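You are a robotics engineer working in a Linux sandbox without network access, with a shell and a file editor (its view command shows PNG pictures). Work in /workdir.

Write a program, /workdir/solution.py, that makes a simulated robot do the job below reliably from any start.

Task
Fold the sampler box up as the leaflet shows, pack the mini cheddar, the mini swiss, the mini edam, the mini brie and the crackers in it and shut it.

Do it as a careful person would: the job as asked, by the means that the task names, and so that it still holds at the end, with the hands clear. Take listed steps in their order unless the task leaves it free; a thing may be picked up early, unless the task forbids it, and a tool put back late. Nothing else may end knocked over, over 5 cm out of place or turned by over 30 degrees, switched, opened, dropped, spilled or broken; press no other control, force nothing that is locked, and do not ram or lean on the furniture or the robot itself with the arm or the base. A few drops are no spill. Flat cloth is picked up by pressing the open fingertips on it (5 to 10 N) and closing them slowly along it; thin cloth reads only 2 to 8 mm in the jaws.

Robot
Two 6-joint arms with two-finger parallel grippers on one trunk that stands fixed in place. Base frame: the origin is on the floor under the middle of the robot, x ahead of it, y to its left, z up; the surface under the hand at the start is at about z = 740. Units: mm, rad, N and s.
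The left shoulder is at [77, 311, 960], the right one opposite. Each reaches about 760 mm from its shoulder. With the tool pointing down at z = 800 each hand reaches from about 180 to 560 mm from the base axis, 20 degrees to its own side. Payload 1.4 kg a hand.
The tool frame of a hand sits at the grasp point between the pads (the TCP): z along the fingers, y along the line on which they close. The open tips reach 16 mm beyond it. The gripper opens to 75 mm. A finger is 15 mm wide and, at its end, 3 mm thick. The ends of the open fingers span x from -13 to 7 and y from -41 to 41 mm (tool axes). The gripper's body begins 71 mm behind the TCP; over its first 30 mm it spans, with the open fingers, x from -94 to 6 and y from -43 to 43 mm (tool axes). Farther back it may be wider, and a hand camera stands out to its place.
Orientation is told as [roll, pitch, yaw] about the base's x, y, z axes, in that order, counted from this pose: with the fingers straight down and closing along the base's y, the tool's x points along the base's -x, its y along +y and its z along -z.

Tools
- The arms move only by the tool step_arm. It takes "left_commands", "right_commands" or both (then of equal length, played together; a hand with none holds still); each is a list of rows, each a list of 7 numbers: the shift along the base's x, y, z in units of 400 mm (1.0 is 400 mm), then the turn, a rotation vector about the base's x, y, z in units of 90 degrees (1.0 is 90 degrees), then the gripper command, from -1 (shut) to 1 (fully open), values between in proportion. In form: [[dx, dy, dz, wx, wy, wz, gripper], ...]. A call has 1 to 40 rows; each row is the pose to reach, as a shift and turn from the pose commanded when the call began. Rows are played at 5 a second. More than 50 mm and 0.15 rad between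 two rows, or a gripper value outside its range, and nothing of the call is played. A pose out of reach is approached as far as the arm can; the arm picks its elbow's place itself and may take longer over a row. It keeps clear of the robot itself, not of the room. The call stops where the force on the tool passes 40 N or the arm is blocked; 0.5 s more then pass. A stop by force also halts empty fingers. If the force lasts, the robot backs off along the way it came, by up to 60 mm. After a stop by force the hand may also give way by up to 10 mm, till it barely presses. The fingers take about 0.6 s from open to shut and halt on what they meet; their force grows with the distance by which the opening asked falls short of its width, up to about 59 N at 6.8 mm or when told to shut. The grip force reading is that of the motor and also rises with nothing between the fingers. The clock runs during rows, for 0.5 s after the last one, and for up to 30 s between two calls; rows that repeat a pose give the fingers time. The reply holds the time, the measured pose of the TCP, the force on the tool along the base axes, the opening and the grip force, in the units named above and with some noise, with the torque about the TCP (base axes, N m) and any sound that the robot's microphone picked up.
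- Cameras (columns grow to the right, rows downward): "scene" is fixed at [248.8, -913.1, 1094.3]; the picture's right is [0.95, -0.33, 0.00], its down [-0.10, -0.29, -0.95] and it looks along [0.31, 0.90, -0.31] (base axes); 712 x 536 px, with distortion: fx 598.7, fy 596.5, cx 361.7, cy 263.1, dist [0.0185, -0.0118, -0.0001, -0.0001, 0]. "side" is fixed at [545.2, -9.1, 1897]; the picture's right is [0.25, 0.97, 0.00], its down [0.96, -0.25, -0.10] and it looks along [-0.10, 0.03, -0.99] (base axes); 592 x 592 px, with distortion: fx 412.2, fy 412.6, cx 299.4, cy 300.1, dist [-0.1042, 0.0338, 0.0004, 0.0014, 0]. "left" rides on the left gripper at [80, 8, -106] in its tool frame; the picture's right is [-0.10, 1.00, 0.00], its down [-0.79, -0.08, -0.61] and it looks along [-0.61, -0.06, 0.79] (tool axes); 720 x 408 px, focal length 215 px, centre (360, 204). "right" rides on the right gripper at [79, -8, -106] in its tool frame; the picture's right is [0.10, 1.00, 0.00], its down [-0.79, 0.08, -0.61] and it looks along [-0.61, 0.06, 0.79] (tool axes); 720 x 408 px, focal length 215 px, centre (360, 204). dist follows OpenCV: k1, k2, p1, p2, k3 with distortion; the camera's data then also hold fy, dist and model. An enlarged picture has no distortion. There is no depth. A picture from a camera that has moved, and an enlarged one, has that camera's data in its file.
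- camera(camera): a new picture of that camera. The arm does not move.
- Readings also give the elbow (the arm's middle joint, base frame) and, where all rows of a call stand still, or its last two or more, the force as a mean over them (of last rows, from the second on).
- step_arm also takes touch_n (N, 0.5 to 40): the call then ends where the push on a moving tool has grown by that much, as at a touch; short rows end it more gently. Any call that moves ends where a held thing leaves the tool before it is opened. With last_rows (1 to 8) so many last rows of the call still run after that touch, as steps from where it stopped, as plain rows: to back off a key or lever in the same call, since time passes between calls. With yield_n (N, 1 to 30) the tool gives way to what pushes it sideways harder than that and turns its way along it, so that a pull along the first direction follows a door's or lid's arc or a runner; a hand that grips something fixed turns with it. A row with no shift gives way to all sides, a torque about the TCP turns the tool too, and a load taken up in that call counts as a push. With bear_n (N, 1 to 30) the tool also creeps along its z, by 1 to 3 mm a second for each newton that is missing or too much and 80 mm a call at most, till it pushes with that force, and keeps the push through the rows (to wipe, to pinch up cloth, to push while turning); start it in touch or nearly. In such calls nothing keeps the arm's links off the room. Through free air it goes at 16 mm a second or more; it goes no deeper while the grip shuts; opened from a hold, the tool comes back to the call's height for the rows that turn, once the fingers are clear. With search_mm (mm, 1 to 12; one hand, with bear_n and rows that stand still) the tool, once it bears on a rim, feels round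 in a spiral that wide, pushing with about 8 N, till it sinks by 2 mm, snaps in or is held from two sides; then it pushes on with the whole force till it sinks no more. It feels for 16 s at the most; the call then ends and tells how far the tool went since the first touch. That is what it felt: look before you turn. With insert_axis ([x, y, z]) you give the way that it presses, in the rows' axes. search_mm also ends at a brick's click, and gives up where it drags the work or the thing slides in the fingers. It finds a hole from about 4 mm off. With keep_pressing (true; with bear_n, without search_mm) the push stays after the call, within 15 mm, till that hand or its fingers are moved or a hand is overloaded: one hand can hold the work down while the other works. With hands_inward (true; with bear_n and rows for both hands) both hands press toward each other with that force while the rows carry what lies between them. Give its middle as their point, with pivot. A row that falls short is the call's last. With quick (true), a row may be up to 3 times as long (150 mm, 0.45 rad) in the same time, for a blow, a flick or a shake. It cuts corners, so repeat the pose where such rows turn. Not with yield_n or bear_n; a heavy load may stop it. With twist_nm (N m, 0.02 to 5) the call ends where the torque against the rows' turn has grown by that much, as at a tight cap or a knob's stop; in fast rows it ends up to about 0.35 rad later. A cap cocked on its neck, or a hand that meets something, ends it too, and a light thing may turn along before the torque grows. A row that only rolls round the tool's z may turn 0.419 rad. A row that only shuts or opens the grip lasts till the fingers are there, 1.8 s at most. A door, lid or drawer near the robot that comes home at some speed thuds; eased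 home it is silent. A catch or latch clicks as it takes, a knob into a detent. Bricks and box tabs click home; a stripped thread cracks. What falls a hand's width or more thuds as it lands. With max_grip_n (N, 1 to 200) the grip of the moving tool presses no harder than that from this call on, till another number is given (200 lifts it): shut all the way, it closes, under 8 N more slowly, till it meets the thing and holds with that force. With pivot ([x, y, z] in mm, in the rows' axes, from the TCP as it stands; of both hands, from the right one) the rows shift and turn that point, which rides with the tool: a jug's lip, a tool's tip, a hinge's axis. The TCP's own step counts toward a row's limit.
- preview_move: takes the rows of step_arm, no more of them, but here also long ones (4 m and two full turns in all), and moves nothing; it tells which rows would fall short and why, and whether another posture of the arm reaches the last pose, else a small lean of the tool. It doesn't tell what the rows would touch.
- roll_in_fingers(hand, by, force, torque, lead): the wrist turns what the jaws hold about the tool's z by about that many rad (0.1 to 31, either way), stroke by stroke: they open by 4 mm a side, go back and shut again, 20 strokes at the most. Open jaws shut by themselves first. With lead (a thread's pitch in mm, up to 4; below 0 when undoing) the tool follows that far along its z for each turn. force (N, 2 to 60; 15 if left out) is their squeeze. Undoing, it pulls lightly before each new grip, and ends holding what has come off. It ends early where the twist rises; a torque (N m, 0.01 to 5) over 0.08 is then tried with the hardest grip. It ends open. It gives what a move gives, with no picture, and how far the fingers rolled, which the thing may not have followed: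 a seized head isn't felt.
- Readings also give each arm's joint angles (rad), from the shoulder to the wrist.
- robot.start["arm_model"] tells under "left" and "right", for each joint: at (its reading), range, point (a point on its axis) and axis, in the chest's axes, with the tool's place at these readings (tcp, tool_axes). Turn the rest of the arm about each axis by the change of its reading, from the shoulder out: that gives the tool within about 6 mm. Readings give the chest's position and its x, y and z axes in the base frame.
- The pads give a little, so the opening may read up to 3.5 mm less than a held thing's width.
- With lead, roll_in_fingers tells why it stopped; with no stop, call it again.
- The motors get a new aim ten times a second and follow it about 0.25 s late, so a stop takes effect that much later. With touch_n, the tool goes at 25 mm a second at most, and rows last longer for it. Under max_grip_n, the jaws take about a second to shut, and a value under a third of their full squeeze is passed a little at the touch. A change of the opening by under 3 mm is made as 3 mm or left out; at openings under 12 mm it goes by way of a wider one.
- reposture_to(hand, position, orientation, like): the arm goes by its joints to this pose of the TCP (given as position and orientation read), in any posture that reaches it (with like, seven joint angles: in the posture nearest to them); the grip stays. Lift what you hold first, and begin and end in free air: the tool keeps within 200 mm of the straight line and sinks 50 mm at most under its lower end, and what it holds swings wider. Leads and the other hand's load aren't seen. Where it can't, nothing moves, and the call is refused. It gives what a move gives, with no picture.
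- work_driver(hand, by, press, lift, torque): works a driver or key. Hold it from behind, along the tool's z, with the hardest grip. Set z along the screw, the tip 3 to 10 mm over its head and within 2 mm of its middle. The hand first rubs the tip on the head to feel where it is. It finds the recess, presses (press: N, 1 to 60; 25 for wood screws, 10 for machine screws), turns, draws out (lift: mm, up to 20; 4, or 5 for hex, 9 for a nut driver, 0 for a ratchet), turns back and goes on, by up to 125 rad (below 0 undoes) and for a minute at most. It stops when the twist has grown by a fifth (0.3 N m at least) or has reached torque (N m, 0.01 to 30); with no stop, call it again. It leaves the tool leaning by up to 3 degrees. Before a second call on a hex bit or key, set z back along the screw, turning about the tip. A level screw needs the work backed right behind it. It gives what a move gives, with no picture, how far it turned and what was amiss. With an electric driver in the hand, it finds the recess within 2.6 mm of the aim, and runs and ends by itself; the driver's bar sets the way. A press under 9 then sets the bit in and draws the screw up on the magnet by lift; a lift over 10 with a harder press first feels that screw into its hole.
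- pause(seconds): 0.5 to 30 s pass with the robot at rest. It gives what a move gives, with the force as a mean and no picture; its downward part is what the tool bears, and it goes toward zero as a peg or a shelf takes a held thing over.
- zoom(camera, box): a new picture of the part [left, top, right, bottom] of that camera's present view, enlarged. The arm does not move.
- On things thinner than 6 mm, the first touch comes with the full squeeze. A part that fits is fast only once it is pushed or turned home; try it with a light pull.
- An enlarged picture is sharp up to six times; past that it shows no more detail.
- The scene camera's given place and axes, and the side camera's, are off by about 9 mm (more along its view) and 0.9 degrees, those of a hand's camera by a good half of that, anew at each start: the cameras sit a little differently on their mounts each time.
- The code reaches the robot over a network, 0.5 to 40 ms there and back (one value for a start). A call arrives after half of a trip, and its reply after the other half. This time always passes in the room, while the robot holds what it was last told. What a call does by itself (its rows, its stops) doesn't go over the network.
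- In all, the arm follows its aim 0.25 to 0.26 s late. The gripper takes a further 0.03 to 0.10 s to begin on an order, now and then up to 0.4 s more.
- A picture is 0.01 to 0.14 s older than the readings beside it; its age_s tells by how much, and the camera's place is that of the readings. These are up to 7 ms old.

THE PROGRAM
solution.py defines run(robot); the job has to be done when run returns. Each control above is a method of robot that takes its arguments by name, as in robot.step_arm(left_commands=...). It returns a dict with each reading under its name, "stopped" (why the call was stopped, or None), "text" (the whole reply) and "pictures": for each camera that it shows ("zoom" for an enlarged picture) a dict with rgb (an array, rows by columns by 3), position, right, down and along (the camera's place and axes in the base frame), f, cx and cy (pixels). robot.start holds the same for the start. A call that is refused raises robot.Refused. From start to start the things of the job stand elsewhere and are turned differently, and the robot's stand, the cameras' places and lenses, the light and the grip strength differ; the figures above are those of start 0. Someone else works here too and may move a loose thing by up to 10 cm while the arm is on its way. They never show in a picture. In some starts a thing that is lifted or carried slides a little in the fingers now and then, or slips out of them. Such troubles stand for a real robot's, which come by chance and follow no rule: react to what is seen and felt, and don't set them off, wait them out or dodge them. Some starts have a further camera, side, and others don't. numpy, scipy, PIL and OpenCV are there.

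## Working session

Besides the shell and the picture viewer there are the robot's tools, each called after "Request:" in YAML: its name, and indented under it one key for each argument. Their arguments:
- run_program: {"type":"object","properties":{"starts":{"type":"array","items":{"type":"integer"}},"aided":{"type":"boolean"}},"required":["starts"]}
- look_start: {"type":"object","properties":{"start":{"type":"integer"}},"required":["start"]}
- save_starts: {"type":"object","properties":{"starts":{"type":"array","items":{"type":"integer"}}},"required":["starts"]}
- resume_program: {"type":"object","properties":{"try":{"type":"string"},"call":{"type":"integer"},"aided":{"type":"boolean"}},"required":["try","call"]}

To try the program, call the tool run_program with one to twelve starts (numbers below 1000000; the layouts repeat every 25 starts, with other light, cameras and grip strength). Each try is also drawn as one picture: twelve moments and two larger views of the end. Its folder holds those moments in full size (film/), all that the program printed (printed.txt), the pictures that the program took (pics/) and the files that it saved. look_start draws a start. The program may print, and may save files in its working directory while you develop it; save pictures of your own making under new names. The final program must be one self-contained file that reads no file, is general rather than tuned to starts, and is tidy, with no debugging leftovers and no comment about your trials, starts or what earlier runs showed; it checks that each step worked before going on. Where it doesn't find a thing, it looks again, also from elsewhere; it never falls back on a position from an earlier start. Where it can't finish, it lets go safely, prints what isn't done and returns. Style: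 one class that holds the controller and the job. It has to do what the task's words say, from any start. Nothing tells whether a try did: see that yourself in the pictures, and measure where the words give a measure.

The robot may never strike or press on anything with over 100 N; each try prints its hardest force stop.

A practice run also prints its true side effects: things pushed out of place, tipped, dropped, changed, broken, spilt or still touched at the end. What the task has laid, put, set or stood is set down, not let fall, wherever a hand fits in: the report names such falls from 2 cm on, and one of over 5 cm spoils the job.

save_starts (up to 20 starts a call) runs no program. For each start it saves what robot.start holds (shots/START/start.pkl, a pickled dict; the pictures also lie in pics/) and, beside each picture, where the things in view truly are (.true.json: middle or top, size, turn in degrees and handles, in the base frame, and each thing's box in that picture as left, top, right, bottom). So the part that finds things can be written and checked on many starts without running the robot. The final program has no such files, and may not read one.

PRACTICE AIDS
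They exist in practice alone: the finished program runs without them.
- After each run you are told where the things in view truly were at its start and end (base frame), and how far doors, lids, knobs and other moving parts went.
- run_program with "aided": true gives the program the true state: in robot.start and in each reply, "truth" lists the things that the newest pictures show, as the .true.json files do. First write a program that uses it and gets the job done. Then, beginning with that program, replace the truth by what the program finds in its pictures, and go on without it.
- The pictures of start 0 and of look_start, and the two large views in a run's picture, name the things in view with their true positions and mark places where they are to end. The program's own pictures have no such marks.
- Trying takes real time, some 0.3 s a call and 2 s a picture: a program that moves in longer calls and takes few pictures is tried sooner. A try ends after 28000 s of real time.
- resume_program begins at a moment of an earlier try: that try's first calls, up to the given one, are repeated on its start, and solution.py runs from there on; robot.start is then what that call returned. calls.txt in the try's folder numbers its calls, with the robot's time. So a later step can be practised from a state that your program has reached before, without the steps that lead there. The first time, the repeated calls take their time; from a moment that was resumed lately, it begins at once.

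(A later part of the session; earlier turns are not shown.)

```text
truly, at the end (base frame, mm): sampler box middle [407.0, 17.0, 741.0], turned 179.0 degrees; mini cheddar middle [320.0, 360.0, 751.0], turned 96.0 degrees; sampler box inside top [407.0, 15.0, 743.0], turned 179.0 degrees; mini swiss middle [728.0, -147.0, 751.0], turned 127.0 degrees; mini edam middle [446.0, -36.0, 754.0], turned 1.0 degrees; mini brie middle [475.0, 460.0, 751.0], turned 157.0 degrees; crackers middle [368.0, 62.0, 754.0], turned -2.0 degrees; sampler box lid flap middle [401.0, -302.0, 883.0], turned to 55.5 degrees (shut 90.0, open 0.0); sampler box right lid wing middle [311.0, -207.0, 835.0], turned to 90.3 degrees (shut 90.0, open 0.0); sampler box lid middle [403.0, -215.0, 815.0], turned to -1.3 degrees (shut 90.0, open 0.0); sampler box left lid wing middle [493.0, -210.0, 835.0], turned to 95.7 degrees (shut 90.0, open 0.0); sampler box wall top middle [408.0, 115.0, 795.0], turned to 80.9 degrees (shut 90.0, open 0.0); sampler box right front ear middle [341.0, 116.0, 769.0], turned to 89.6 degrees (shut 90.0, open 0.0); sampler box front wall middle [408.0, 119.0, 768.0], turned to 89.5 degrees (shut 90.0, open 0.0); sampler box inner wall middle [408.0, 112.0, 769.0], turned to 98.2 degrees (shut 90.0, open 0.0); sampler box right back ear middle [337.0, -81.0, 769.0], turned to 89.0 degrees (shut 90.0, open 0.0)
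truly, parts that move: sampler box right front ear turns from 90 (shut) to 0 (open) degrees: -0 at the start, -67.8 to 172 on the way, 89.6 at the end; sampler box front wall turns from 90 (shut) to 0 (open) degrees: -0 at the start, -0.1 to 90.6 on the way, 89.5 at the end; sampler box wall top turns from 90 (shut) to 0 (open) degrees: -0 at the start, -0.3 to 97.9 on the way, 80.9 at the end; sampler box right side turns from 90 (shut) to 0 (open) degrees: 0 at the start, 0 to 157.8 on the way, 88.9 at the end; sampler box inner wall turns from 90 (shut) to 0 (open) degrees: -0 at the start, -0.2 to 109.9 on the way, 98.2 at the end; sampler box left front ear turns from 90 (shut) to 0 (open) degrees: -0 at the start, -70.1 to 172 on the way, 89.6 at the end; sampler box lid flap turns from 90 (shut) to 0 (open) degrees: 0 at the start, 0 to 101.2 on the way, 55.5 at the end; sampler box right back ear turns from 90 (shut) to 0 (open) degrees: 0 at the start, -67.8 to 172 on the way, 89 at the end
moved
Setback: the swiss has moved
Setback: the swiss has moved
Setback: the swiss has moved
Setback: the swiss has moved
Setback: the swiss has moved
Setback: the swiss has moved
Setback: the swiss has moved
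Setback: the swiss has moved
Setback: the swiss has moved
Setback: the swiss has moved
Setback: the swiss has moved
Setback: the swiss has moved
Setback: the swiss has moved
Setback: the swiss has moved
Setback: the swiss has moved
Setback: the swiss has moved
Setback: the swiss has moved
Setback: the swiss has moved
Setback: the swiss has moved
Setback: the swiss has moved
Setback: the swiss has moved
Setback: the swiss has moved
Setback: the swiss has moved
Setback: the swiss has moved
Setback: the swiss has moved
Setback: the swiss has moved
Setback: the swiss has moved
Setback: the swiss has moved
Setback: the swiss has moved
Setback: the swiss has moved
Setback: the swiss has moved
Setback: the swiss has moved
Setback: the swiss has moved
Setback: the swiss has moved
Setback: the swiss has moved
Setback: the swiss has moved
Setback: the swiss has moved
Setback: the swiss has moved
Setback: the swiss has moved
Setback: the swiss has moved
Setback: the swiss has moved
Setback: the swiss has moved
Setback: the swiss has moved
Setback: the swiss has moved
Setback: the swiss has moved
Setback: the swiss has moved
Setback: the swiss has moved
Setback: the swiss has moved
Setback: the swiss has moved
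Setback: the swiss has moved
Setback: the swiss has moved
Setback: the swiss has moved
Setback: the swiss has moved
Setback: the swiss has moved
Setback: the swiss has moved
Setback: the swiss has moved
Setback: the swiss has moved
Setback: the swiss has moved
Setback: the swiss has moved
Setback: the swiss has moved
Setback: the swiss has moved
Setback: the swiss has moved
Setback: the swiss has moved
Setback: the swiss has moved
Setback: the swiss has moved
Setback: the swiss has moved
Setback: the swiss has moved
Setback: the swiss has moved
Setback: the swiss has moved
Setback: the swiss has moved
Setback: the swiss has moved
Setback: the swiss has moved
Setback: the swiss has moved
Setback: the swiss has moved
Setback: the swiss has moved
Setback: the swiss has moved
Setback: the swiss has moved
Setback: the swiss has moved
Setback: the swiss has moved
Setback: the swiss has moved
Setback: the swiss has moved
Setback: the swiss has moved
Setback: the swiss has moved
Setback: the swiss has moved
Setback: the swiss has moved
Setback: the swiss has moved

start 10: the program ran to its end; ended at 3077 s after 4051 calls; force stops 0; side effects: mini crackers broken; picture: runs/095_start10/film.png
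truly, at the start (base frame, mm): sampler box middle [407.0, 151.0, 741.0], turned -179.0 degrees; mini cheddar middle [258.0, 439.0, 751.0], turned -162.0 degrees; sampler box inside top [407.0, 150.0, 743.0], turned -179.0 degrees; mini swiss middle [310.0, -409.0, 751.0], turned 152.0 degrees; mini edam middle [385.0, 451.0, 751.0], turned -35.0 degrees; mini brie middle [502.0, 436.0, 751.0], turned -45.0 degrees; crackers middle [523.0, -398.0, 751.0], turned 86.0 degrees; sampler box wall top middle [404.0, 309.0, 741.0], turned to -0.0 degrees (shut 90.0, open 0.0); sampler box inner wall middle [403.0, 339.0, 741.0], turned to 0.0 degrees (shut 90.0, open 0.0); sampler box right front ear middle [281.0, 277.0, 741.0], turned to -0.0 degrees (shut 90.0, open 0.0); sampler box front wall middle [404.0, 279.0, 741.0], turned to -0.0 degrees (shut 90.0, open 0.0); sampler box right side middle [283.0, 149.0, 741.0], turned to 0.0 degrees (shut 90.0, open 0.0); sampler box left front ear middle [527.0, 281.0, 741.0], turned to -0.0 degrees (shut 90.0, open 0.0); sampler box lid flap middle [413.0, -218.0, 741.0], turned to 0.0 degrees (shut 90.0, open 0.0); sampler box left side middle [530.0, 153.0, 741.0], turned to 0.0 degrees (shut 90.0, open 0.0); sampler box right lid wing middle [298.0, -106.0, 741.0], turned to 0.0 degrees (shut 90.0, open 0.0)
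truly, at the end (base frame, mm): sampler box middle [397.0, 22.0, 741.0], turned -180.0 degrees; mini cheddar middle [258.0, 439.0, 751.0], turned -162.0 degrees; sampler box inside top [397.0, 21.0, 743.0], turned -180.0 degrees; mini swiss middle [356.0, 65.0, 754.0], turned -172.0 degrees; mini edam middle [440.0, -30.0, 754.0], turned -1.0 degrees; mini brie middle [438.0, 68.0, 754.0], turned 1.0 degrees; crackers middle [353.0, -31.0, 754.0], turned 1.0 degrees; sampler box lid flap middle [400.0, -296.0, 883.0], turned to 56.6 degrees (shut 90.0, open 0.0); sampler box right lid wing middle [306.0, -204.0, 835.0], turned to 86.9 degrees (shut 90.0, open 0.0); sampler box lid middle [399.0, -210.0, 814.0], turned to -1.4 degrees (shut 90.0, open 0.0); sampler box left lid wing middle [488.0, -202.0, 834.0], turned to 98.9 degrees (shut 90.0, open 0.0); sampler box wall top middle [396.0, 121.0, 795.0], turned to 80.9 degrees (shut 90.0, open 0.0); sampler box right front ear middle [329.0, 120.0, 768.0], turned to 89.6 degrees (shut 90.0, open 0.0); sampler box front wall middle [396.0, 124.0, 768.0], turned to 89.5 degrees (shut 90.0, open 0.0); sampler box inner wall middle [396.0, 117.0, 769.0], turned to 98.2 degrees (shut 90.0, open 0.0); sampler box right back ear middle [330.0, -79.0, 768.0], turned to 83.9 degrees (shut 90.0, open 0.0)
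truly, parts that move: sampler box wall top turns from 90 (shut) to 0 (open) degrees: -0 at the start, -0.2 to 101 on the way, 80.9 at the end; sampler box inner wall turns from 90 (shut) to 0 (open) degrees: 0 at the start, -0.1 to 110.5 on the way, 98.2 at the end; sampler box right front ear turns from 90 (shut) to 0 (open) degrees: -0 at the start, -72.9 to 172 on the way, 89.6 at the end; sampler box front wall turns from 90 (shut) to 0 (open) degrees: -0 at the start, -0.1 to 91.6 on the way, 89.5 at the end; sampler box right side turns from 90 (shut) to 0 (open) degrees: 0 at the start, 0 to 159.6 on the way, 89.1 at the end; sampler box left front ear turns from 90 (shut) to 0 (open) degrees: -0 at the start, -30.4 to 167.6 on the way, 89.6 at the end; sampler box lid flap turns from 90 (shut) to 0 (open) degrees: 0 at the start, 0 to 102.8 on the way, 56.6 at the end; sampler box left side turns from 90 (shut) to 0 (open) degrees: 0 at the start, 0 to 147.9 on the way, 88.8 at the end
e cheddar has moved
Setback: the cheddar has moved
Setback: the cheddar has moved
Setback: the cheddar has moved
Setback: the cheddar has moved
Setback: the cheddar has moved
Setback: the cheddar has moved
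Setback: the cheddar has moved
Setback: the cheddar has moved
Setback: the cheddar has moved
Setback: the cheddar has moved
Setback: the cheddar has moved
Setback: the cheddar has moved
Setback: the cheddar has moved
Setback: the cheddar has moved
Setback: the cheddar has moved
Setback: the cheddar has moved
Setback: the cheddar has moved
Setback: the cheddar has moved
Setback: the cheddar has moved
Setback: the cheddar has moved
Setback: the cheddar has moved
Setback: the cheddar has moved
Setback: the cheddar has moved
Setback: the cheddar has moved
Setback: the cheddar has moved
Setback: the cheddar has moved
Setback: the cheddar has moved
Setback: the cheddar has moved
Setback: the cheddar has moved
Setback: the cheddar has moved
Setback: the cheddar has moved
Setback: the cheddar has moved
Setback: the cheddar has moved
Setback: the cheddar has moved
Setback: the cheddar has moved
Setback: the cheddar has moved
Setback: the cheddar has moved
Setback: the cheddar has moved
Setback: the cheddar has moved
Setback: the cheddar has moved
Setback: the cheddar has moved
Setback: the cheddar has moved
Setback: the cheddar has moved
Setback: the cheddar has moved
Setback: the cheddar has moved
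Setback: the cheddar has moved
Setback: the cheddar has moved
Setback: the cheddar has moved
Setback: the cheddar has moved
Setback: the cheddar has moved
Setback: the cheddar has moved
Setback: the cheddar has moved
Setback: the cheddar has moved
Setback: the cheddar has moved
Setback: the cheddar has moved
Setback: the cheddar has moved
Setback: the cheddar has moved
Setback: the cheddar has moved
Setback: the cheddar has moved
Setback: the cheddar has moved
Setback: the cheddar has moved
Setback: the cheddar has moved
Setback: the cheddar has moved
Setback: the cheddar has moved
Setback: the cheddar has moved
Setback: the cheddar has moved
Setback: the cheddar has moved
Setback: the cheddar has moved
Setback: the cheddar has moved
Setback: the cheddar has moved
Setback: the cheddar has moved
Setback: the cheddar has moved
Setback: the cheddar has moved
Setback: the cheddar has moved
Setback: the cheddar has moved
Setback: the cheddar has moved
Setback: the cheddar has moved
Setback: the cheddar has moved
Setback: the cheddar has moved
Setback: the cheddar has moved

start 12: the program ran to its end; ended at 1910 s after 2368 calls; force stops 0; side effects: mini swiss was dropped, not set down; mini swiss was let fall 9 cm into its place; picture: runs/095_start12/film.png
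truly, at the start (base frame, mm): sampler box middle [369.0, 131.0, 741.0], turned -165.0 degrees; mini cheddar middle [345.0, 432.0, 751.0], turned -4.0 degrees; sampler box inside top [369.0, 129.0, 743.0], turned -165.0 degrees; mini swiss middle [311.0, -275.0, 751.0], turned -152.0 degrees; mini edam middle [326.0, 520.0, 751.0], turned 56.0 degrees; mini brie middle [459.0, 601.0, 751.0], turned 132.0 degrees; crackers middle [448.0, -350.0, 751.0], turned 170.0 degrees; sampler box inner wall middle [319.0, 311.0, 741.0], turned to 0.0 degrees (shut 90.0, open 0.0); sampler box wall top middle [327.0, 283.0, 741.0], turned to -0.0 degrees (shut 90.0, open 0.0); sampler box front wall middle [335.0, 254.0, 741.0], turned to -0.0 degrees (shut 90.0, open 0.0); sampler box right front ear middle [217.0, 221.0, 741.0], turned to -0.0 degrees (shut 90.0, open 0.0); sampler box left front ear middle [454.0, 286.0, 741.0], turned to -0.0 degrees (shut 90.0, open 0.0); sampler box lid flap middle [467.0, -226.0, 741.0], turned to 0.0 degrees (shut 90.0, open 0.0); sampler box right lid wing middle [328.0, -145.0, 741.0], turned to 0.0 degrees (shut 90.0, open 0.0); sampler box right side middle [250.0, 98.0, 741.0], turned to 0.0 degrees (shut 90.0, open 0.0); sampler box left side middle [488.0, 163.0, 741.0], turned to 0.0 degrees (shut 90.0, open 0.0)
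truly, at the end (base frame, mm): sampler box middle [395.0, 22.0, 741.0], turned -180.0 degrees; mini cheddar middle [345.0, 432.0, 751.0], turned -4.0 degrees; sampler box inside top [395.0, 20.0, 743.0], turned -180.0 degrees; mini swiss middle [326.0, -586.0, 751.0], turned 48.0 degrees; mini edam middle [440.0, -26.0, 754.0], turned 1.0 degrees; mini brie middle [459.0, 601.0, 751.0], turned 132.0 degrees; crackers middle [354.0, -30.0, 754.0], turned 1.0 degrees; sampler box lid flap middle [397.0, -297.0, 883.0], turned to 56.1 degrees (shut 90.0, open 0.0); sampler box right lid wing middle [303.0, -204.0, 835.0], turned to 87.8 degrees (shut 90.0, open 0.0); sampler box lid middle [396.0, -210.0, 815.0], turned to -1.3 degrees (shut 90.0, open 0.0); sampler box left lid wing middle [486.0, -203.0, 835.0], turned to 96.2 degrees (shut 90.0, open 0.0); sampler box wall top middle [394.0, 120.0, 795.0], turned to 79.5 degrees (shut 90.0, open 0.0); sampler box right front ear middle [327.0, 120.0, 769.0], turned to 89.6 degrees (shut 90.0, open 0.0); sampler box front wall middle [394.0, 124.0, 768.0], turned to 89.6 degrees (shut 90.0, open 0.0); sampler box inner wall middle [394.0, 117.0, 770.0], turned to 99.6 degrees (shut 90.0, open 0.0); sampler box right back ear middle [328.0, -78.0, 769.0], turned to 87.7 degrees (shut 90.0, open 0.0)
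truly, parts that move: sampler box inner wall turns from 90 (shut) to 0 (open) degrees: 0 at the start, -0.1 to 111.3 on the way, 99.6 at the end; sampler box wall top turns from 90 (shut) to 0 (open) degrees: -0 at the start, -0 to 100.3 on the way, 79.5 at the end; sampler box front wall turns from 90 (shut) to 0 (open) degrees: -0 at the start, -0.8 to 91.6 on the way, 89.6 at the end; sampler box right front ear turns from 90 (shut) to 0 (open) degrees: -0 at the start, -47.1 to 172 on the way, 89.6 at the end; sampler box left front ear turns from 90 (shut) to 0 (open) degrees: -0 at the start, -56.7 to 165 on the way, 89.6 at the end; sampler box lid flap turns from 90 (shut) to 0 (open) degrees: 0 at the start, 0 to 101.8 on the way, 56.1 at the end; sampler box right lid wing turns from 90 (shut) to 0 (open) degrees: 0 at the start, 0 to 172 on the way, 87.8 at the end; sampler box right side turns from 90 (shut) to 0 (open) degrees: 0 at the start, 0 to 152.4 on the way, 88.7 at the end
Setback: the hand is held off its way
Setback: stopped in row 8 (right hand): the held thing left the tool; the commanded pose is now the measured one
Setback: no way to find all the goods
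Setback: no way to find all the goods
```

```bash
cd /workdir; wc -l src/*.py
```

```text
   432 src/geometry.py
   453 src/job.py
   173 src/planner.py
   213 src/rig.py
   197 src/sight.py
   424 src/strokes.py
   483 src/vision.py
  2375 total
```

```bash
cd /workdir; cat src/job.py
```

```text
from sight import *

ENOUGH = 0.85
EARS_SPLAYED = -28.0


class Job(Sight):
    # ---- carrying strokes out

    def arrive(self, stroke, item=None):
        """Bring the hand over the work, and see that the work is still where it was."""
        self.working = stroke.hand
        self.travel(stroke.hand, stroke.q[0], stroke.keys[0].gap, 2)
        self.confirm(stroke.hand, stroke.keys[2].tip, item)

    def approach(self, stroke):
        """From over the work to the stroke's second key, just clear of it."""
        h, near = stroke.hand, stroke.keys[1]
        self.follow({h: [near]}, 1, 3)
        self.settle(h, near)
        if norm(self.miss(h, near)) > 14:
            raise Setback("the hand is held off its way")

    def begin(self, stroke, pin=None):
        self.arrive(pin or stroke)
        if pin:
            self.approach(pin)
            self.follow({pin.hand: pin.keys[2:3]})
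            self.follow({pin.hand: pin.keys[3:]})
            self.arrive(stroke)
        self.approach(stroke)
        return stroke.hand, stroke.keys

    def finish(self, stroke, pin=None, **angles):
        self.angles.update(angles)
        self.stand_by(stroke.hand)
        if pin:
            self.withdraw(pin.hand, 65 * UP)
            self.stand_by(pin.hand)

    def lift(self, name, stroke):
        h, keys = self.begin(stroke)
        self.follow({h: keys[2:3]})
        for attempt in range(4):
            nip = keys[16:29] if attempt else keys[3:16]
            self.follow({h: nip[:1]}, 1)
            self.follow({h: nip[1:2]}, 4, max_grip_n=15)
            self.follow({h: nip[2:-2]})
            held = self.gap(h) > FLAT_FOLDS[name.strip("+-")][0] - 10
            self.follow({h: nip[-2:]}, 1)
            if attempt and held:
                break
        self.follow({h: keys[-1:]})
        self.finish(stroke, **{name: rest_angle(LIFT_TOP)})

    def fold(self, name, top, stroke, pin):
        h, keys = self.begin(stroke, pin)
        self.follow({h: keys[2:7]})
        self.follow({h: keys[7:-7]}, every=2, patience=2, max_grip_n=15)
        self.follow({h: keys[-7:-4]}, every=2, most=10, patience=2)
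        self.settle(h, keys[-5], 2.5, 2, False, 10)
        self.trim[h] = self.trim[h] / 3
        self.follow({h: keys[-4:]}, every=2)
        self.finish(stroke, pin, **{**dict.fromkeys(subtree(name), EARS_SPLAYED), name: rest_angle(top)})

    def fold_ear(self, name, top, stroke, pin):
        h, keys = self.begin(stroke, pin)
        self.follow({h: keys[2:-4]}, every=2, patience=1, most=4)
        self.follow({h: keys[-4:-3]}, 3, max_grip_n=7)
        self.follow({h: keys[-3:]})
        self.finish(stroke, pin, **{name: rest_angle(top)})

    def raise_front(self, stroke, pin):
        h, keys = self.begin(stroke, pin)
        self.follow({h: keys[2:6]})
        self.follow({h: keys[6:]}, every=3)
        self.finish(stroke, pin, front=33, top=3, inner=27)

    def crease_top(self, stroke):
        h, keys = self.begin(stroke)
        self.follow({h: keys[2:3]}, 1, 3)
        self.settle(h, keys[2])
        self.follow({h: keys[3:4]}, 4, max_grip_n=45)
        self.follow({h: keys[4:-2]}, 0, 3, most=5)
        self.follow({h: keys[-2:-1]}, 2)
        self.follow({h: keys[-1:]})
        self.finish(stroke, front=30, top=rest_angle(CREASED), inner=12)

    def roll(self, stroke, pin):
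        h, keys = self.begin(stroke, pin)
        self.follow({h: keys[2:-5]}, every=2, most=5, patience=1, max_grip_n=55)
        self.trim[h] = np.zeros(6)
        self.follow({h: keys[-5:-4]}, 3)
        self.follow({h: keys[-5:-4]}, 3, max_grip_n=15)
        self.follow({h: keys[-4:-3]}, 2)
        self.follow({h: keys[-3:-2]}, 1)
        self.follow({h: keys[-2:]})
        self.finish(stroke, pin, front=90, top=78, inner=102)

    def seat_tabs(self, stroke):
        h, keys = self.begin(stroke)
        self.follow({h: keys[2:3]}, 1, 4)
        self.follow({h: keys[3:4]}, 5, max_grip_n=11)
        self.follow({h: keys[4:5]}, 3)
        self.follow({h: keys[5:6]}, 1)
        self.follow({h: keys[6:7]}, 2)
        self.follow({h: keys[7:]})
        self.finish(stroke)

    def press_tabs(self, stroke):
        h, keys = self.begin(stroke)
        for k in keys[2:-2]:
            self.follow({h: [k]}, 2)
            if norm(self.miss(h, k)) > 8:
                raise Setback("the fingers are off the wall's top")
            if self.clicked:
                break
        self.follow({h: keys[-2:]})
        self.finish(stroke)

    def prop(self, stroke, pin):
        h, keys = self.begin(stroke, pin)
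        self.follow({h: keys[2:3]}, 1, 4)
        self.follow({h: keys[3:4]}, 4, max_grip_n=6)
        self.follow({h: keys[4:-2]}, every=4)
        self.follow({h: keys[-2:-1]}, 2)
        self.follow({h: keys[-1:]})
        self.finish(stroke, pin, back=15, lid=-3)

    def swing(self, stroke, pin):
        h, keys = self.begin(stroke, pin)
        self.follow({h: keys[2:]}, every=4)
        self.finish(stroke, pin, back=32, lid=0)

    def brace(self, stroke):
        self.approach(stroke)
        self.follow({stroke.hand: stroke.keys[2:3]}, 1, 3)

    def shut(self, swing, front_brace, tuck, back_brace):
        rear, h = swing.hand, tuck.hand
        self.arrive(front_brace)
        self.brace(front_brace)
        self.arrive(swing)
        self.approach(swing)
        self.follow({rear: swing.keys[2:]}, 0, 4)
        self.angles.update(back=90, lid=58)
        self.follow({h: front_brace.keys[1::-1]})
        self.travel(h, tuck.q[0], tuck.keys[0].gap, 2)
        self.brace(tuck)
        self.withdraw(rear, -45 * swing.keys[-1].R[:, 2])
        self.travel(rear, back_brace.q[0], 0.0, 2)
        self.brace(back_brace)
        braced = back_brace.keys[-1]
        for k in tuck.keys[3:10]:
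            self.follow({h: [k], rear: [pushing(braced, norm(k.push[:2]) / norm(braced.push[:2]))]}, 1, 3, most=4)
        for k in tuck.keys[10:]:
            self.follow({h: [k]}, 1)
        self.follow({rear: back_brace.keys[1::-1]})
        self.angles.update(lid=90, flap=90)
        self.stand_by()

    def shift(self, goal, stroke):
        h, keys = self.begin(stroke)
        self.follow({h: keys[2:3]}, 1, 4)
        self.follow({h: keys[3:4]}, 4, max_grip_n=25)
        self.follow({h: keys[4:-2]}, 0, 3)
        self.settle(h, keys[-3], 1.5, 2)
        self.place = goal
        self.follow({h: keys[-2:-1]}, 2)
        self.follow({h: keys[-1:]})
        self.finish(stroke)

    def fetch(self, name, stroke):
        self.arrive(stroke, name)
        self.approach(stroke)
        self.follow({stroke.hand: stroke.keys[2:]})
        self.items[name] = stroke.pick["goal"]
        self.finish(stroke)

    def carry(self, name, pick, put):
        h, down = pick.hand, pick.keys[2]
        self.arrive(pick, name)
        self.approach(pick)
        self.follow({h: [down]}, 1, 4)
        self.follow({h: [changed(down, opening=0)]}, 16, max_grip_n=5)
        if self.gap(h) < 15:
            raise Setback(f"the {name} was missed")
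        self.carrying = name
        try:
            self.follow({h: [changed(pick.keys[0], opening=0)]})
            self.set_down(name, put)
        except Setback as setback:
            if self.carrying and "left the tool" not in str(setback):
                self.set_down(name, pick)
            raise
        finally:
            self.carrying = None
        self.finish(put)

    def set_down(self, name, stroke):
        h, (over, near, down) = stroke.hand, (changed(k, opening=0) for k in stroke.keys)
        self.travel(h, stroke.q[0], 0.0, 2)
        self.follow({h: [near]}, 1, 3)
        self.settle(h, near)
        self.follow({h: [down]}, 1, 4)
        self.carrying, opening = None, self.gap(h) + 8
        self.note(name, stroke.pick["place"])
        self.follow({h: [changed(down, opening=opening)]}, 3)
        self.follow({h: [changed(k, opening=opening) for k in (near, over)]})

    def retreat(self):
        """Let go, back out along the fingers and stand by."""
        for h in (self.working, OTHER[self.working]) * 2:
            p, R = self.pose(h)
            with suppress(Setback):
                if p[2] < TABLE + 150:
                    gripping = self.reply[h + "_finger_force"] > 2 and self.gap(h) > 1
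                    self.withdraw(h, -35 * R[:, 2], 35 * UP, gap=min(self.gap(h) + 20 * gripping, 75))
            with suppress(Setback):
                self.stand_by(h)
        for h in HANDS:
            if not self.is_parked(h, 0.3):
                with suppress(Setback):
                    self.escape(h)

    # ---- deciding what to do

    def attempt(self, label, plan, action, *arguments, most=10):
        """Carry a plan out, unless it has none or has failed too often."""
        if self.tries(label) >= most:
            raise Stuck(label)
        self.tried.setdefault(label, []).append(plan.strokes)
        if not plan.strokes:
            raise Setback(f"no way to {label}")
        try:
            action(*arguments, *plan.strokes)
        except Moved:
            self.tried[label].pop()
            raise

    def tries(self, label):
        return len(self.tried.get(label, ()))

    def afresh(self, label):
        """The present knowledge, to plan other strokes with than those that were tried for a step."""
        return self.supposing(shunned=[stroke for strokes in self.tried.get(label, ()) for stroke in strokes])

    def panel_step(self, name, top, home):
        if self.angles[name] > 14:
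            return step("fold the " + name, home, lambda job: job.plan_fold(name, top), partial(self.fold, name, top))

        def plan(job):
            lift, then = job.plan_lift(name), job.supposing(angles={**job.angles, name: 22}).plan_fold(name, top)
            return changed(min(lift, then, key=lambda p: p.score), strokes=lift.strokes)

        return step("lift the " + name, home, plan, partial(self.lift, name))

    def folding_steps(self):
        """The steps that the leaflet allows next; none once the box is folded up."""
        a = self.angles

        def x_for(side):
            return 432 if self.outward(side)[0] < 0 else 400

        sides = [side for side in SIDES if a[side] < 77 and all(a[ear] < 30 for ear in subtree(side)[1:])]
        if sides:
            return [self.panel_step(side, 152, (x_for(side), 30)) for side in sides]
        ears = [ear for ear in EARS if a[ear] < (72 if "front" in ear else 80) and a["back"] < 8]
        if ears:
            return [step("fold the " + ear, (x_for(PANELS[ear].parent), 20), lambda job, ear=ear: job.plan_ear(ear, 175),
                         partial(self.fold_ear, ear, 175)) for ear in ears]
        if not self.latched:
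            if sum(a[name] for name in ROLLED) < 14:
                return [step("lift the inner wall", (432, 110), lambda job: job.plan_lift("inner"), partial(self.lift, "inner"))]
            if a["front"] < 18 and a["top"] < 25:
                return [step("raise the front wall", (425, 110), lambda job: job.plan_front(job.raise_options), self.raise_front)]
            if a["top"] < 35:
                return [step("crease the wall's top", (425, 110), lambda job: job.plan_alone(job.crease_options), self.crease_top)]
            return [step("roll the front wall", (425, 110), lambda job: job.plan_front(job.roll_options), self.roll)]
        if not self.clicked and self.tries("press the tabs home") > self.tries("seat the tabs") < 3:
            return [step("seat the tabs", (425, 110), lambda job: job.plan_alone(job.seat_options), self.seat_tabs)]
        if not self.clicked and self.tries("press the tabs home") < 4:
            return [step("press the tabs home", (425, 110), lambda job: job.plan_alone(job.press_options), self.press_tabs)]
        if a["back"] < 8:
            wings = [wing for wing in WINGS if a[wing] < 84]
            if wings:
                return [self.panel_step(wing, 172, (425, 110)) for wing in wings]
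            if a["flap"] < 48:
                return [self.panel_step("flap", 106, (425, 110))]
            return [step("raise the lid", (425, 110), lambda job: job.plan_prop(), self.prop)]
        if a["back"] < 24:
            return [step("fold the back wall", (425, 110), lambda job: job.plan_swing(), self.swing)]
        return []

    def home_place(self, home, dx=0.0, dy=0.0, dyaw=0.0):
        """The box square to the robot, with its lid to the side where it is now."""
        side = np.sign(self.outward("front")[1])
        return np.array([home[0] + dx, side * (home[1] + dy), self.place[2] + wrapped(np.pi * (side > 0) + rad(dyaw) - self.place[2])])

    def room_at(self, place, points):
        """Free room between points and the box at a place."""
        return np.min([block_room(panel_block(name, frame), points) for name, frame in panel_frames(place, self.angles).items()], 0)

    def fit_places(self, home):
        """Places near home where the box lies on the table and clear of the leaflet, the nearest first."""
        offsets = sorted(product((0, 14, -14, 28, -28, -42), (0, 40, -40), (0, 10, -10)), key=lambda d: norm(np.divide(d, (14, 35, 5))))
        for place in (self.home_place(home, *offset) for offset in offsets):
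            corners = self.supposing(place=place).box_corners(12)
            if place[0] > self.table[0][0] + 85 and all(block_room(block, corners).min() > 0 for block in self.furniture):
                yield place

    def is_near(self, place):
        return (np.abs(place - self.place) < (16, 40, rad(7))).all()

    def advance(self, steps):
        """Do one of the steps, or first make room for it or bring the box to where it can be done."""
        steps = [changed(s, plan=lambda job, s=s: s.plan(job.afresh(s.label))) for s in steps]
        plan, chosen = max(((s.plan(self), s) for s in steps), key=lambda pair: pair[0].score)
        if plan.margin < ENOUGH or not self.is_near(self.home_place(chosen.home)):
            bare = self.supposing(items={})
            free, chosen = max(((s.plan(bare), s) for s in steps), key=lambda pair: pair[0].score)
            if self.standing_walls() and self.tries("make way to " + chosen.label) < 3:
                best, goal = plan_of(), None
                for place in islice(self.fit_places(chosen.home), 20):
                    there = min(chosen.plan(bare.supposing(place=place)), bare.plan_shift(np.linspace(self.place, place, 4)),
                                key=lambda p: p.score)
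                    if there.score > best.score:
                        best, goal = there, place
                    if there.margin >= ENOUGH and there.score > 1.5:
                        break
                if best.score > free.score + 0.8 or goal is not None and not self.is_near(goal):
                    return self.bring_box(goal, "make way to " + chosen.label)
            plan = chosen.plan(self)
            if plan.margin < min(ENOUGH, free.margin - 0.15):
                tips = np.array([k.tip for stroke in free.strokes for k in stroke.keys])
                return self.set_aside(min(self.items, key=lambda name: norm(tips - frame_at(self.items[name])[1]).min()))
        self.attempt(chosen.label, plan, chosen.action)

    def bring_box(self, goal, label):
        places = np.linspace(self.place, goal, 4)
        for name in self.unpacked():
            centre = frame_at(self.items[name])[1][None] + UP * ITEM_HEIGHT / 2
            if min(self.room_at(place, centre)[0] for place in places[1:]) < 42:
                return self.set_aside(name)
        self.attempt(label, self.afresh(label).plan_shift(places), self.shift, goal)

    def unpacked(self):
        return [name for name in ITEMS if name in self.items and name not in self.packed]

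    def room_for(self, name, points):
        """Free room round points of the table for an item; none near the table's edges."""
        points = points + UP * ITEM_HEIGHT / 2
        inside = (points[..., :2] > self.table[0] + 50).all(-1) & (points[..., :2] < self.table[1] - 50).all(-1)
        return inside * np.min([self.room_at(self.place, points), *(block_room(block, points) for block in self.obstacles(name))], 0)

    def spare_places(self, name):
        """Clear places within reach; crosswise to the arm is best, as an item can then be taken either way round."""
        places = {}
        for h in HANDS:
            foot = self.arms[h].points[0]
            rings = [(radius, rad(bearing) * np.sign(foot[1])) for radius in (300, 370, 440, 500, 560) for bearing in range(-38, 75, 7)]
            points = np.array([foot * LEVEL + TABLE * UP + radius * turn(UP * heading)[:, 0] for radius, heading in rings])
            for point, (_, heading), room in zip(points, rings, self.room_for(name, points)):
                cost = 0.002 * norm(point[:2] - self.items[name][:2]) + 0.08 * max(65 - room, 0)
                for yaw in (0, 60, 90, 120, 180, -60, -90, -120) if room > 45 else ():
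                    places[point[0], point[1], heading + rad(yaw)] = cost + 0.008 * abs(abs(yaw) - 90)
        return places

    def set_aside(self, name):
        """Put an item beyond the ends of the blank, or as nearly so as there is room."""
        side = np.sign(self.outward("front")[1])

        def short(place):
            return max(min(side * place[1] + 430, 400 - side * place[1]), 0)

        least = np.clip(short(self.items[name]) - 20, 0, 60)
        self.relocate(name, {place: cost + 0.05 * short(place) for place, cost in self.spare_places(name).items() if short(place) <= least})

    def relocate(self, name, places):
        plan = self.plan_move(name, places)
        if plan.margin > 0.6:
            return self.attempt("move the " + name, plan, self.carry, name, most=6)
        self.attempt("fetch the " + name, self.plan_fetch(name), self.fetch, name, most=5)

    def plan_fetch(self, name):
        """The best slide toward an arm, along a clear way, to where the item can be grasped."""
        start, strokes = frame_at(self.items[name])[1], []
        for h in HANDS:
            foot, goals = self.arms[h].points[0], {}
            for way, bearing in product((50, 90, 130, 180, 230), range(-75, 76, 15)):
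                path = start + np.linspace(0.3, 1, 6)[:, None] * way * (turn(UP * rad(bearing)) @ unit((foot - start) * LEVEL))
                if self.room_for(name, path).min() > 40:
                    goals[(*path[-1, :2], self.items[name][2])] = (0.012 * max(norm((foot - path[-1]) * LEVEL) - 500, 0)
                                                                   + 0.003 * way + 0.008 * abs(bearing))
            good = self.graspable(h, name, goals)
            strokes += self.fetch_options(h, name, {goal: cost + 2 * (goal not in good) for goal, cost in goals.items()})
        return best_alone(strokes)

    def slots(self, name):
        """Free places for an item in the box: the cheddar's is in the middle, and the wedges point to it."""
        axes, origin = frame_at(self.place)
        near = -np.sign(axes[0, 0])
        spots = {"cheddar": [(-11 * near, 0, 0)], "crackers": [(41 * near, y, 0) for y in (48, -48)]}.get(
            name, [(41 * sx, y, 90 - 90 * sx) for sx in (1, -1) for y in (48, -48)])
        places = [(*(origin + axes @ [x, y + 1.5, 0])[:2], self.place[2] + rad(yaw + extra)) for x, y, yaw in spots for extra in ITEMS[name].turns]
        return {place: 0.0 for place in places if all(norm(other[:2] - place[:2]) > 30 for n, other in self.items.items() if n != name)}

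    def pack(self, name):
        """Lay an item in the box, or first to where a hand can take it the way that a free slot needs."""
        goal = next(self.fit_places((400, 20)), self.place)
        if not self.is_near(goal) and self.tries("make way to pack") < 3:
            return self.bring_box(goal, "make way to pack")
        plan = self.plan_move(name, self.slots(name), packed=True)
        if plan.margin > 0.6:
            return self.attempt("pack the " + name, plan, self.carry, name)
        places, good = self.spare_places(name), set()
        for h in HANDS:
            grips = {tuple(o.pick["grip"]): 0 for o in self.grasp_options(h, name, self.slots(name), packed=True) if o.margin > 0.8}
            good |= self.graspable(h, name, places, grips)
        self.relocate(name, {place: places[place] for place in good})

    def work(self):
        """Do the next thing that the job needs; False once there is none."""
        self.observe()
        if self.is_shut():
            return False
        steps = self.folding_steps()
        if steps:
            self.advance(steps)
        elif len(self.items) < len(ITEMS):
            self.attempt("find all the goods", plan_of(), None, most=2)
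        elif self.unpacked():
            self.pack(self.unpacked()[0])
        else:
            self.advance([step("shut the lid", (405, 20), lambda job: job.plan_shut(), self.shut)])
        return True

    def run(self):
        try:
            self.survey()
            self.loop()
        except (Setback, Stuck) as reason:
            print("Not done:", reason)

    def loop(self):
        for _ in range(150):
            try:
                if not self.work():
                    return
            except Setback as setback:
                print("Setback:", setback)
                self.retreat()
        raise Stuck("too many setbacks")
```

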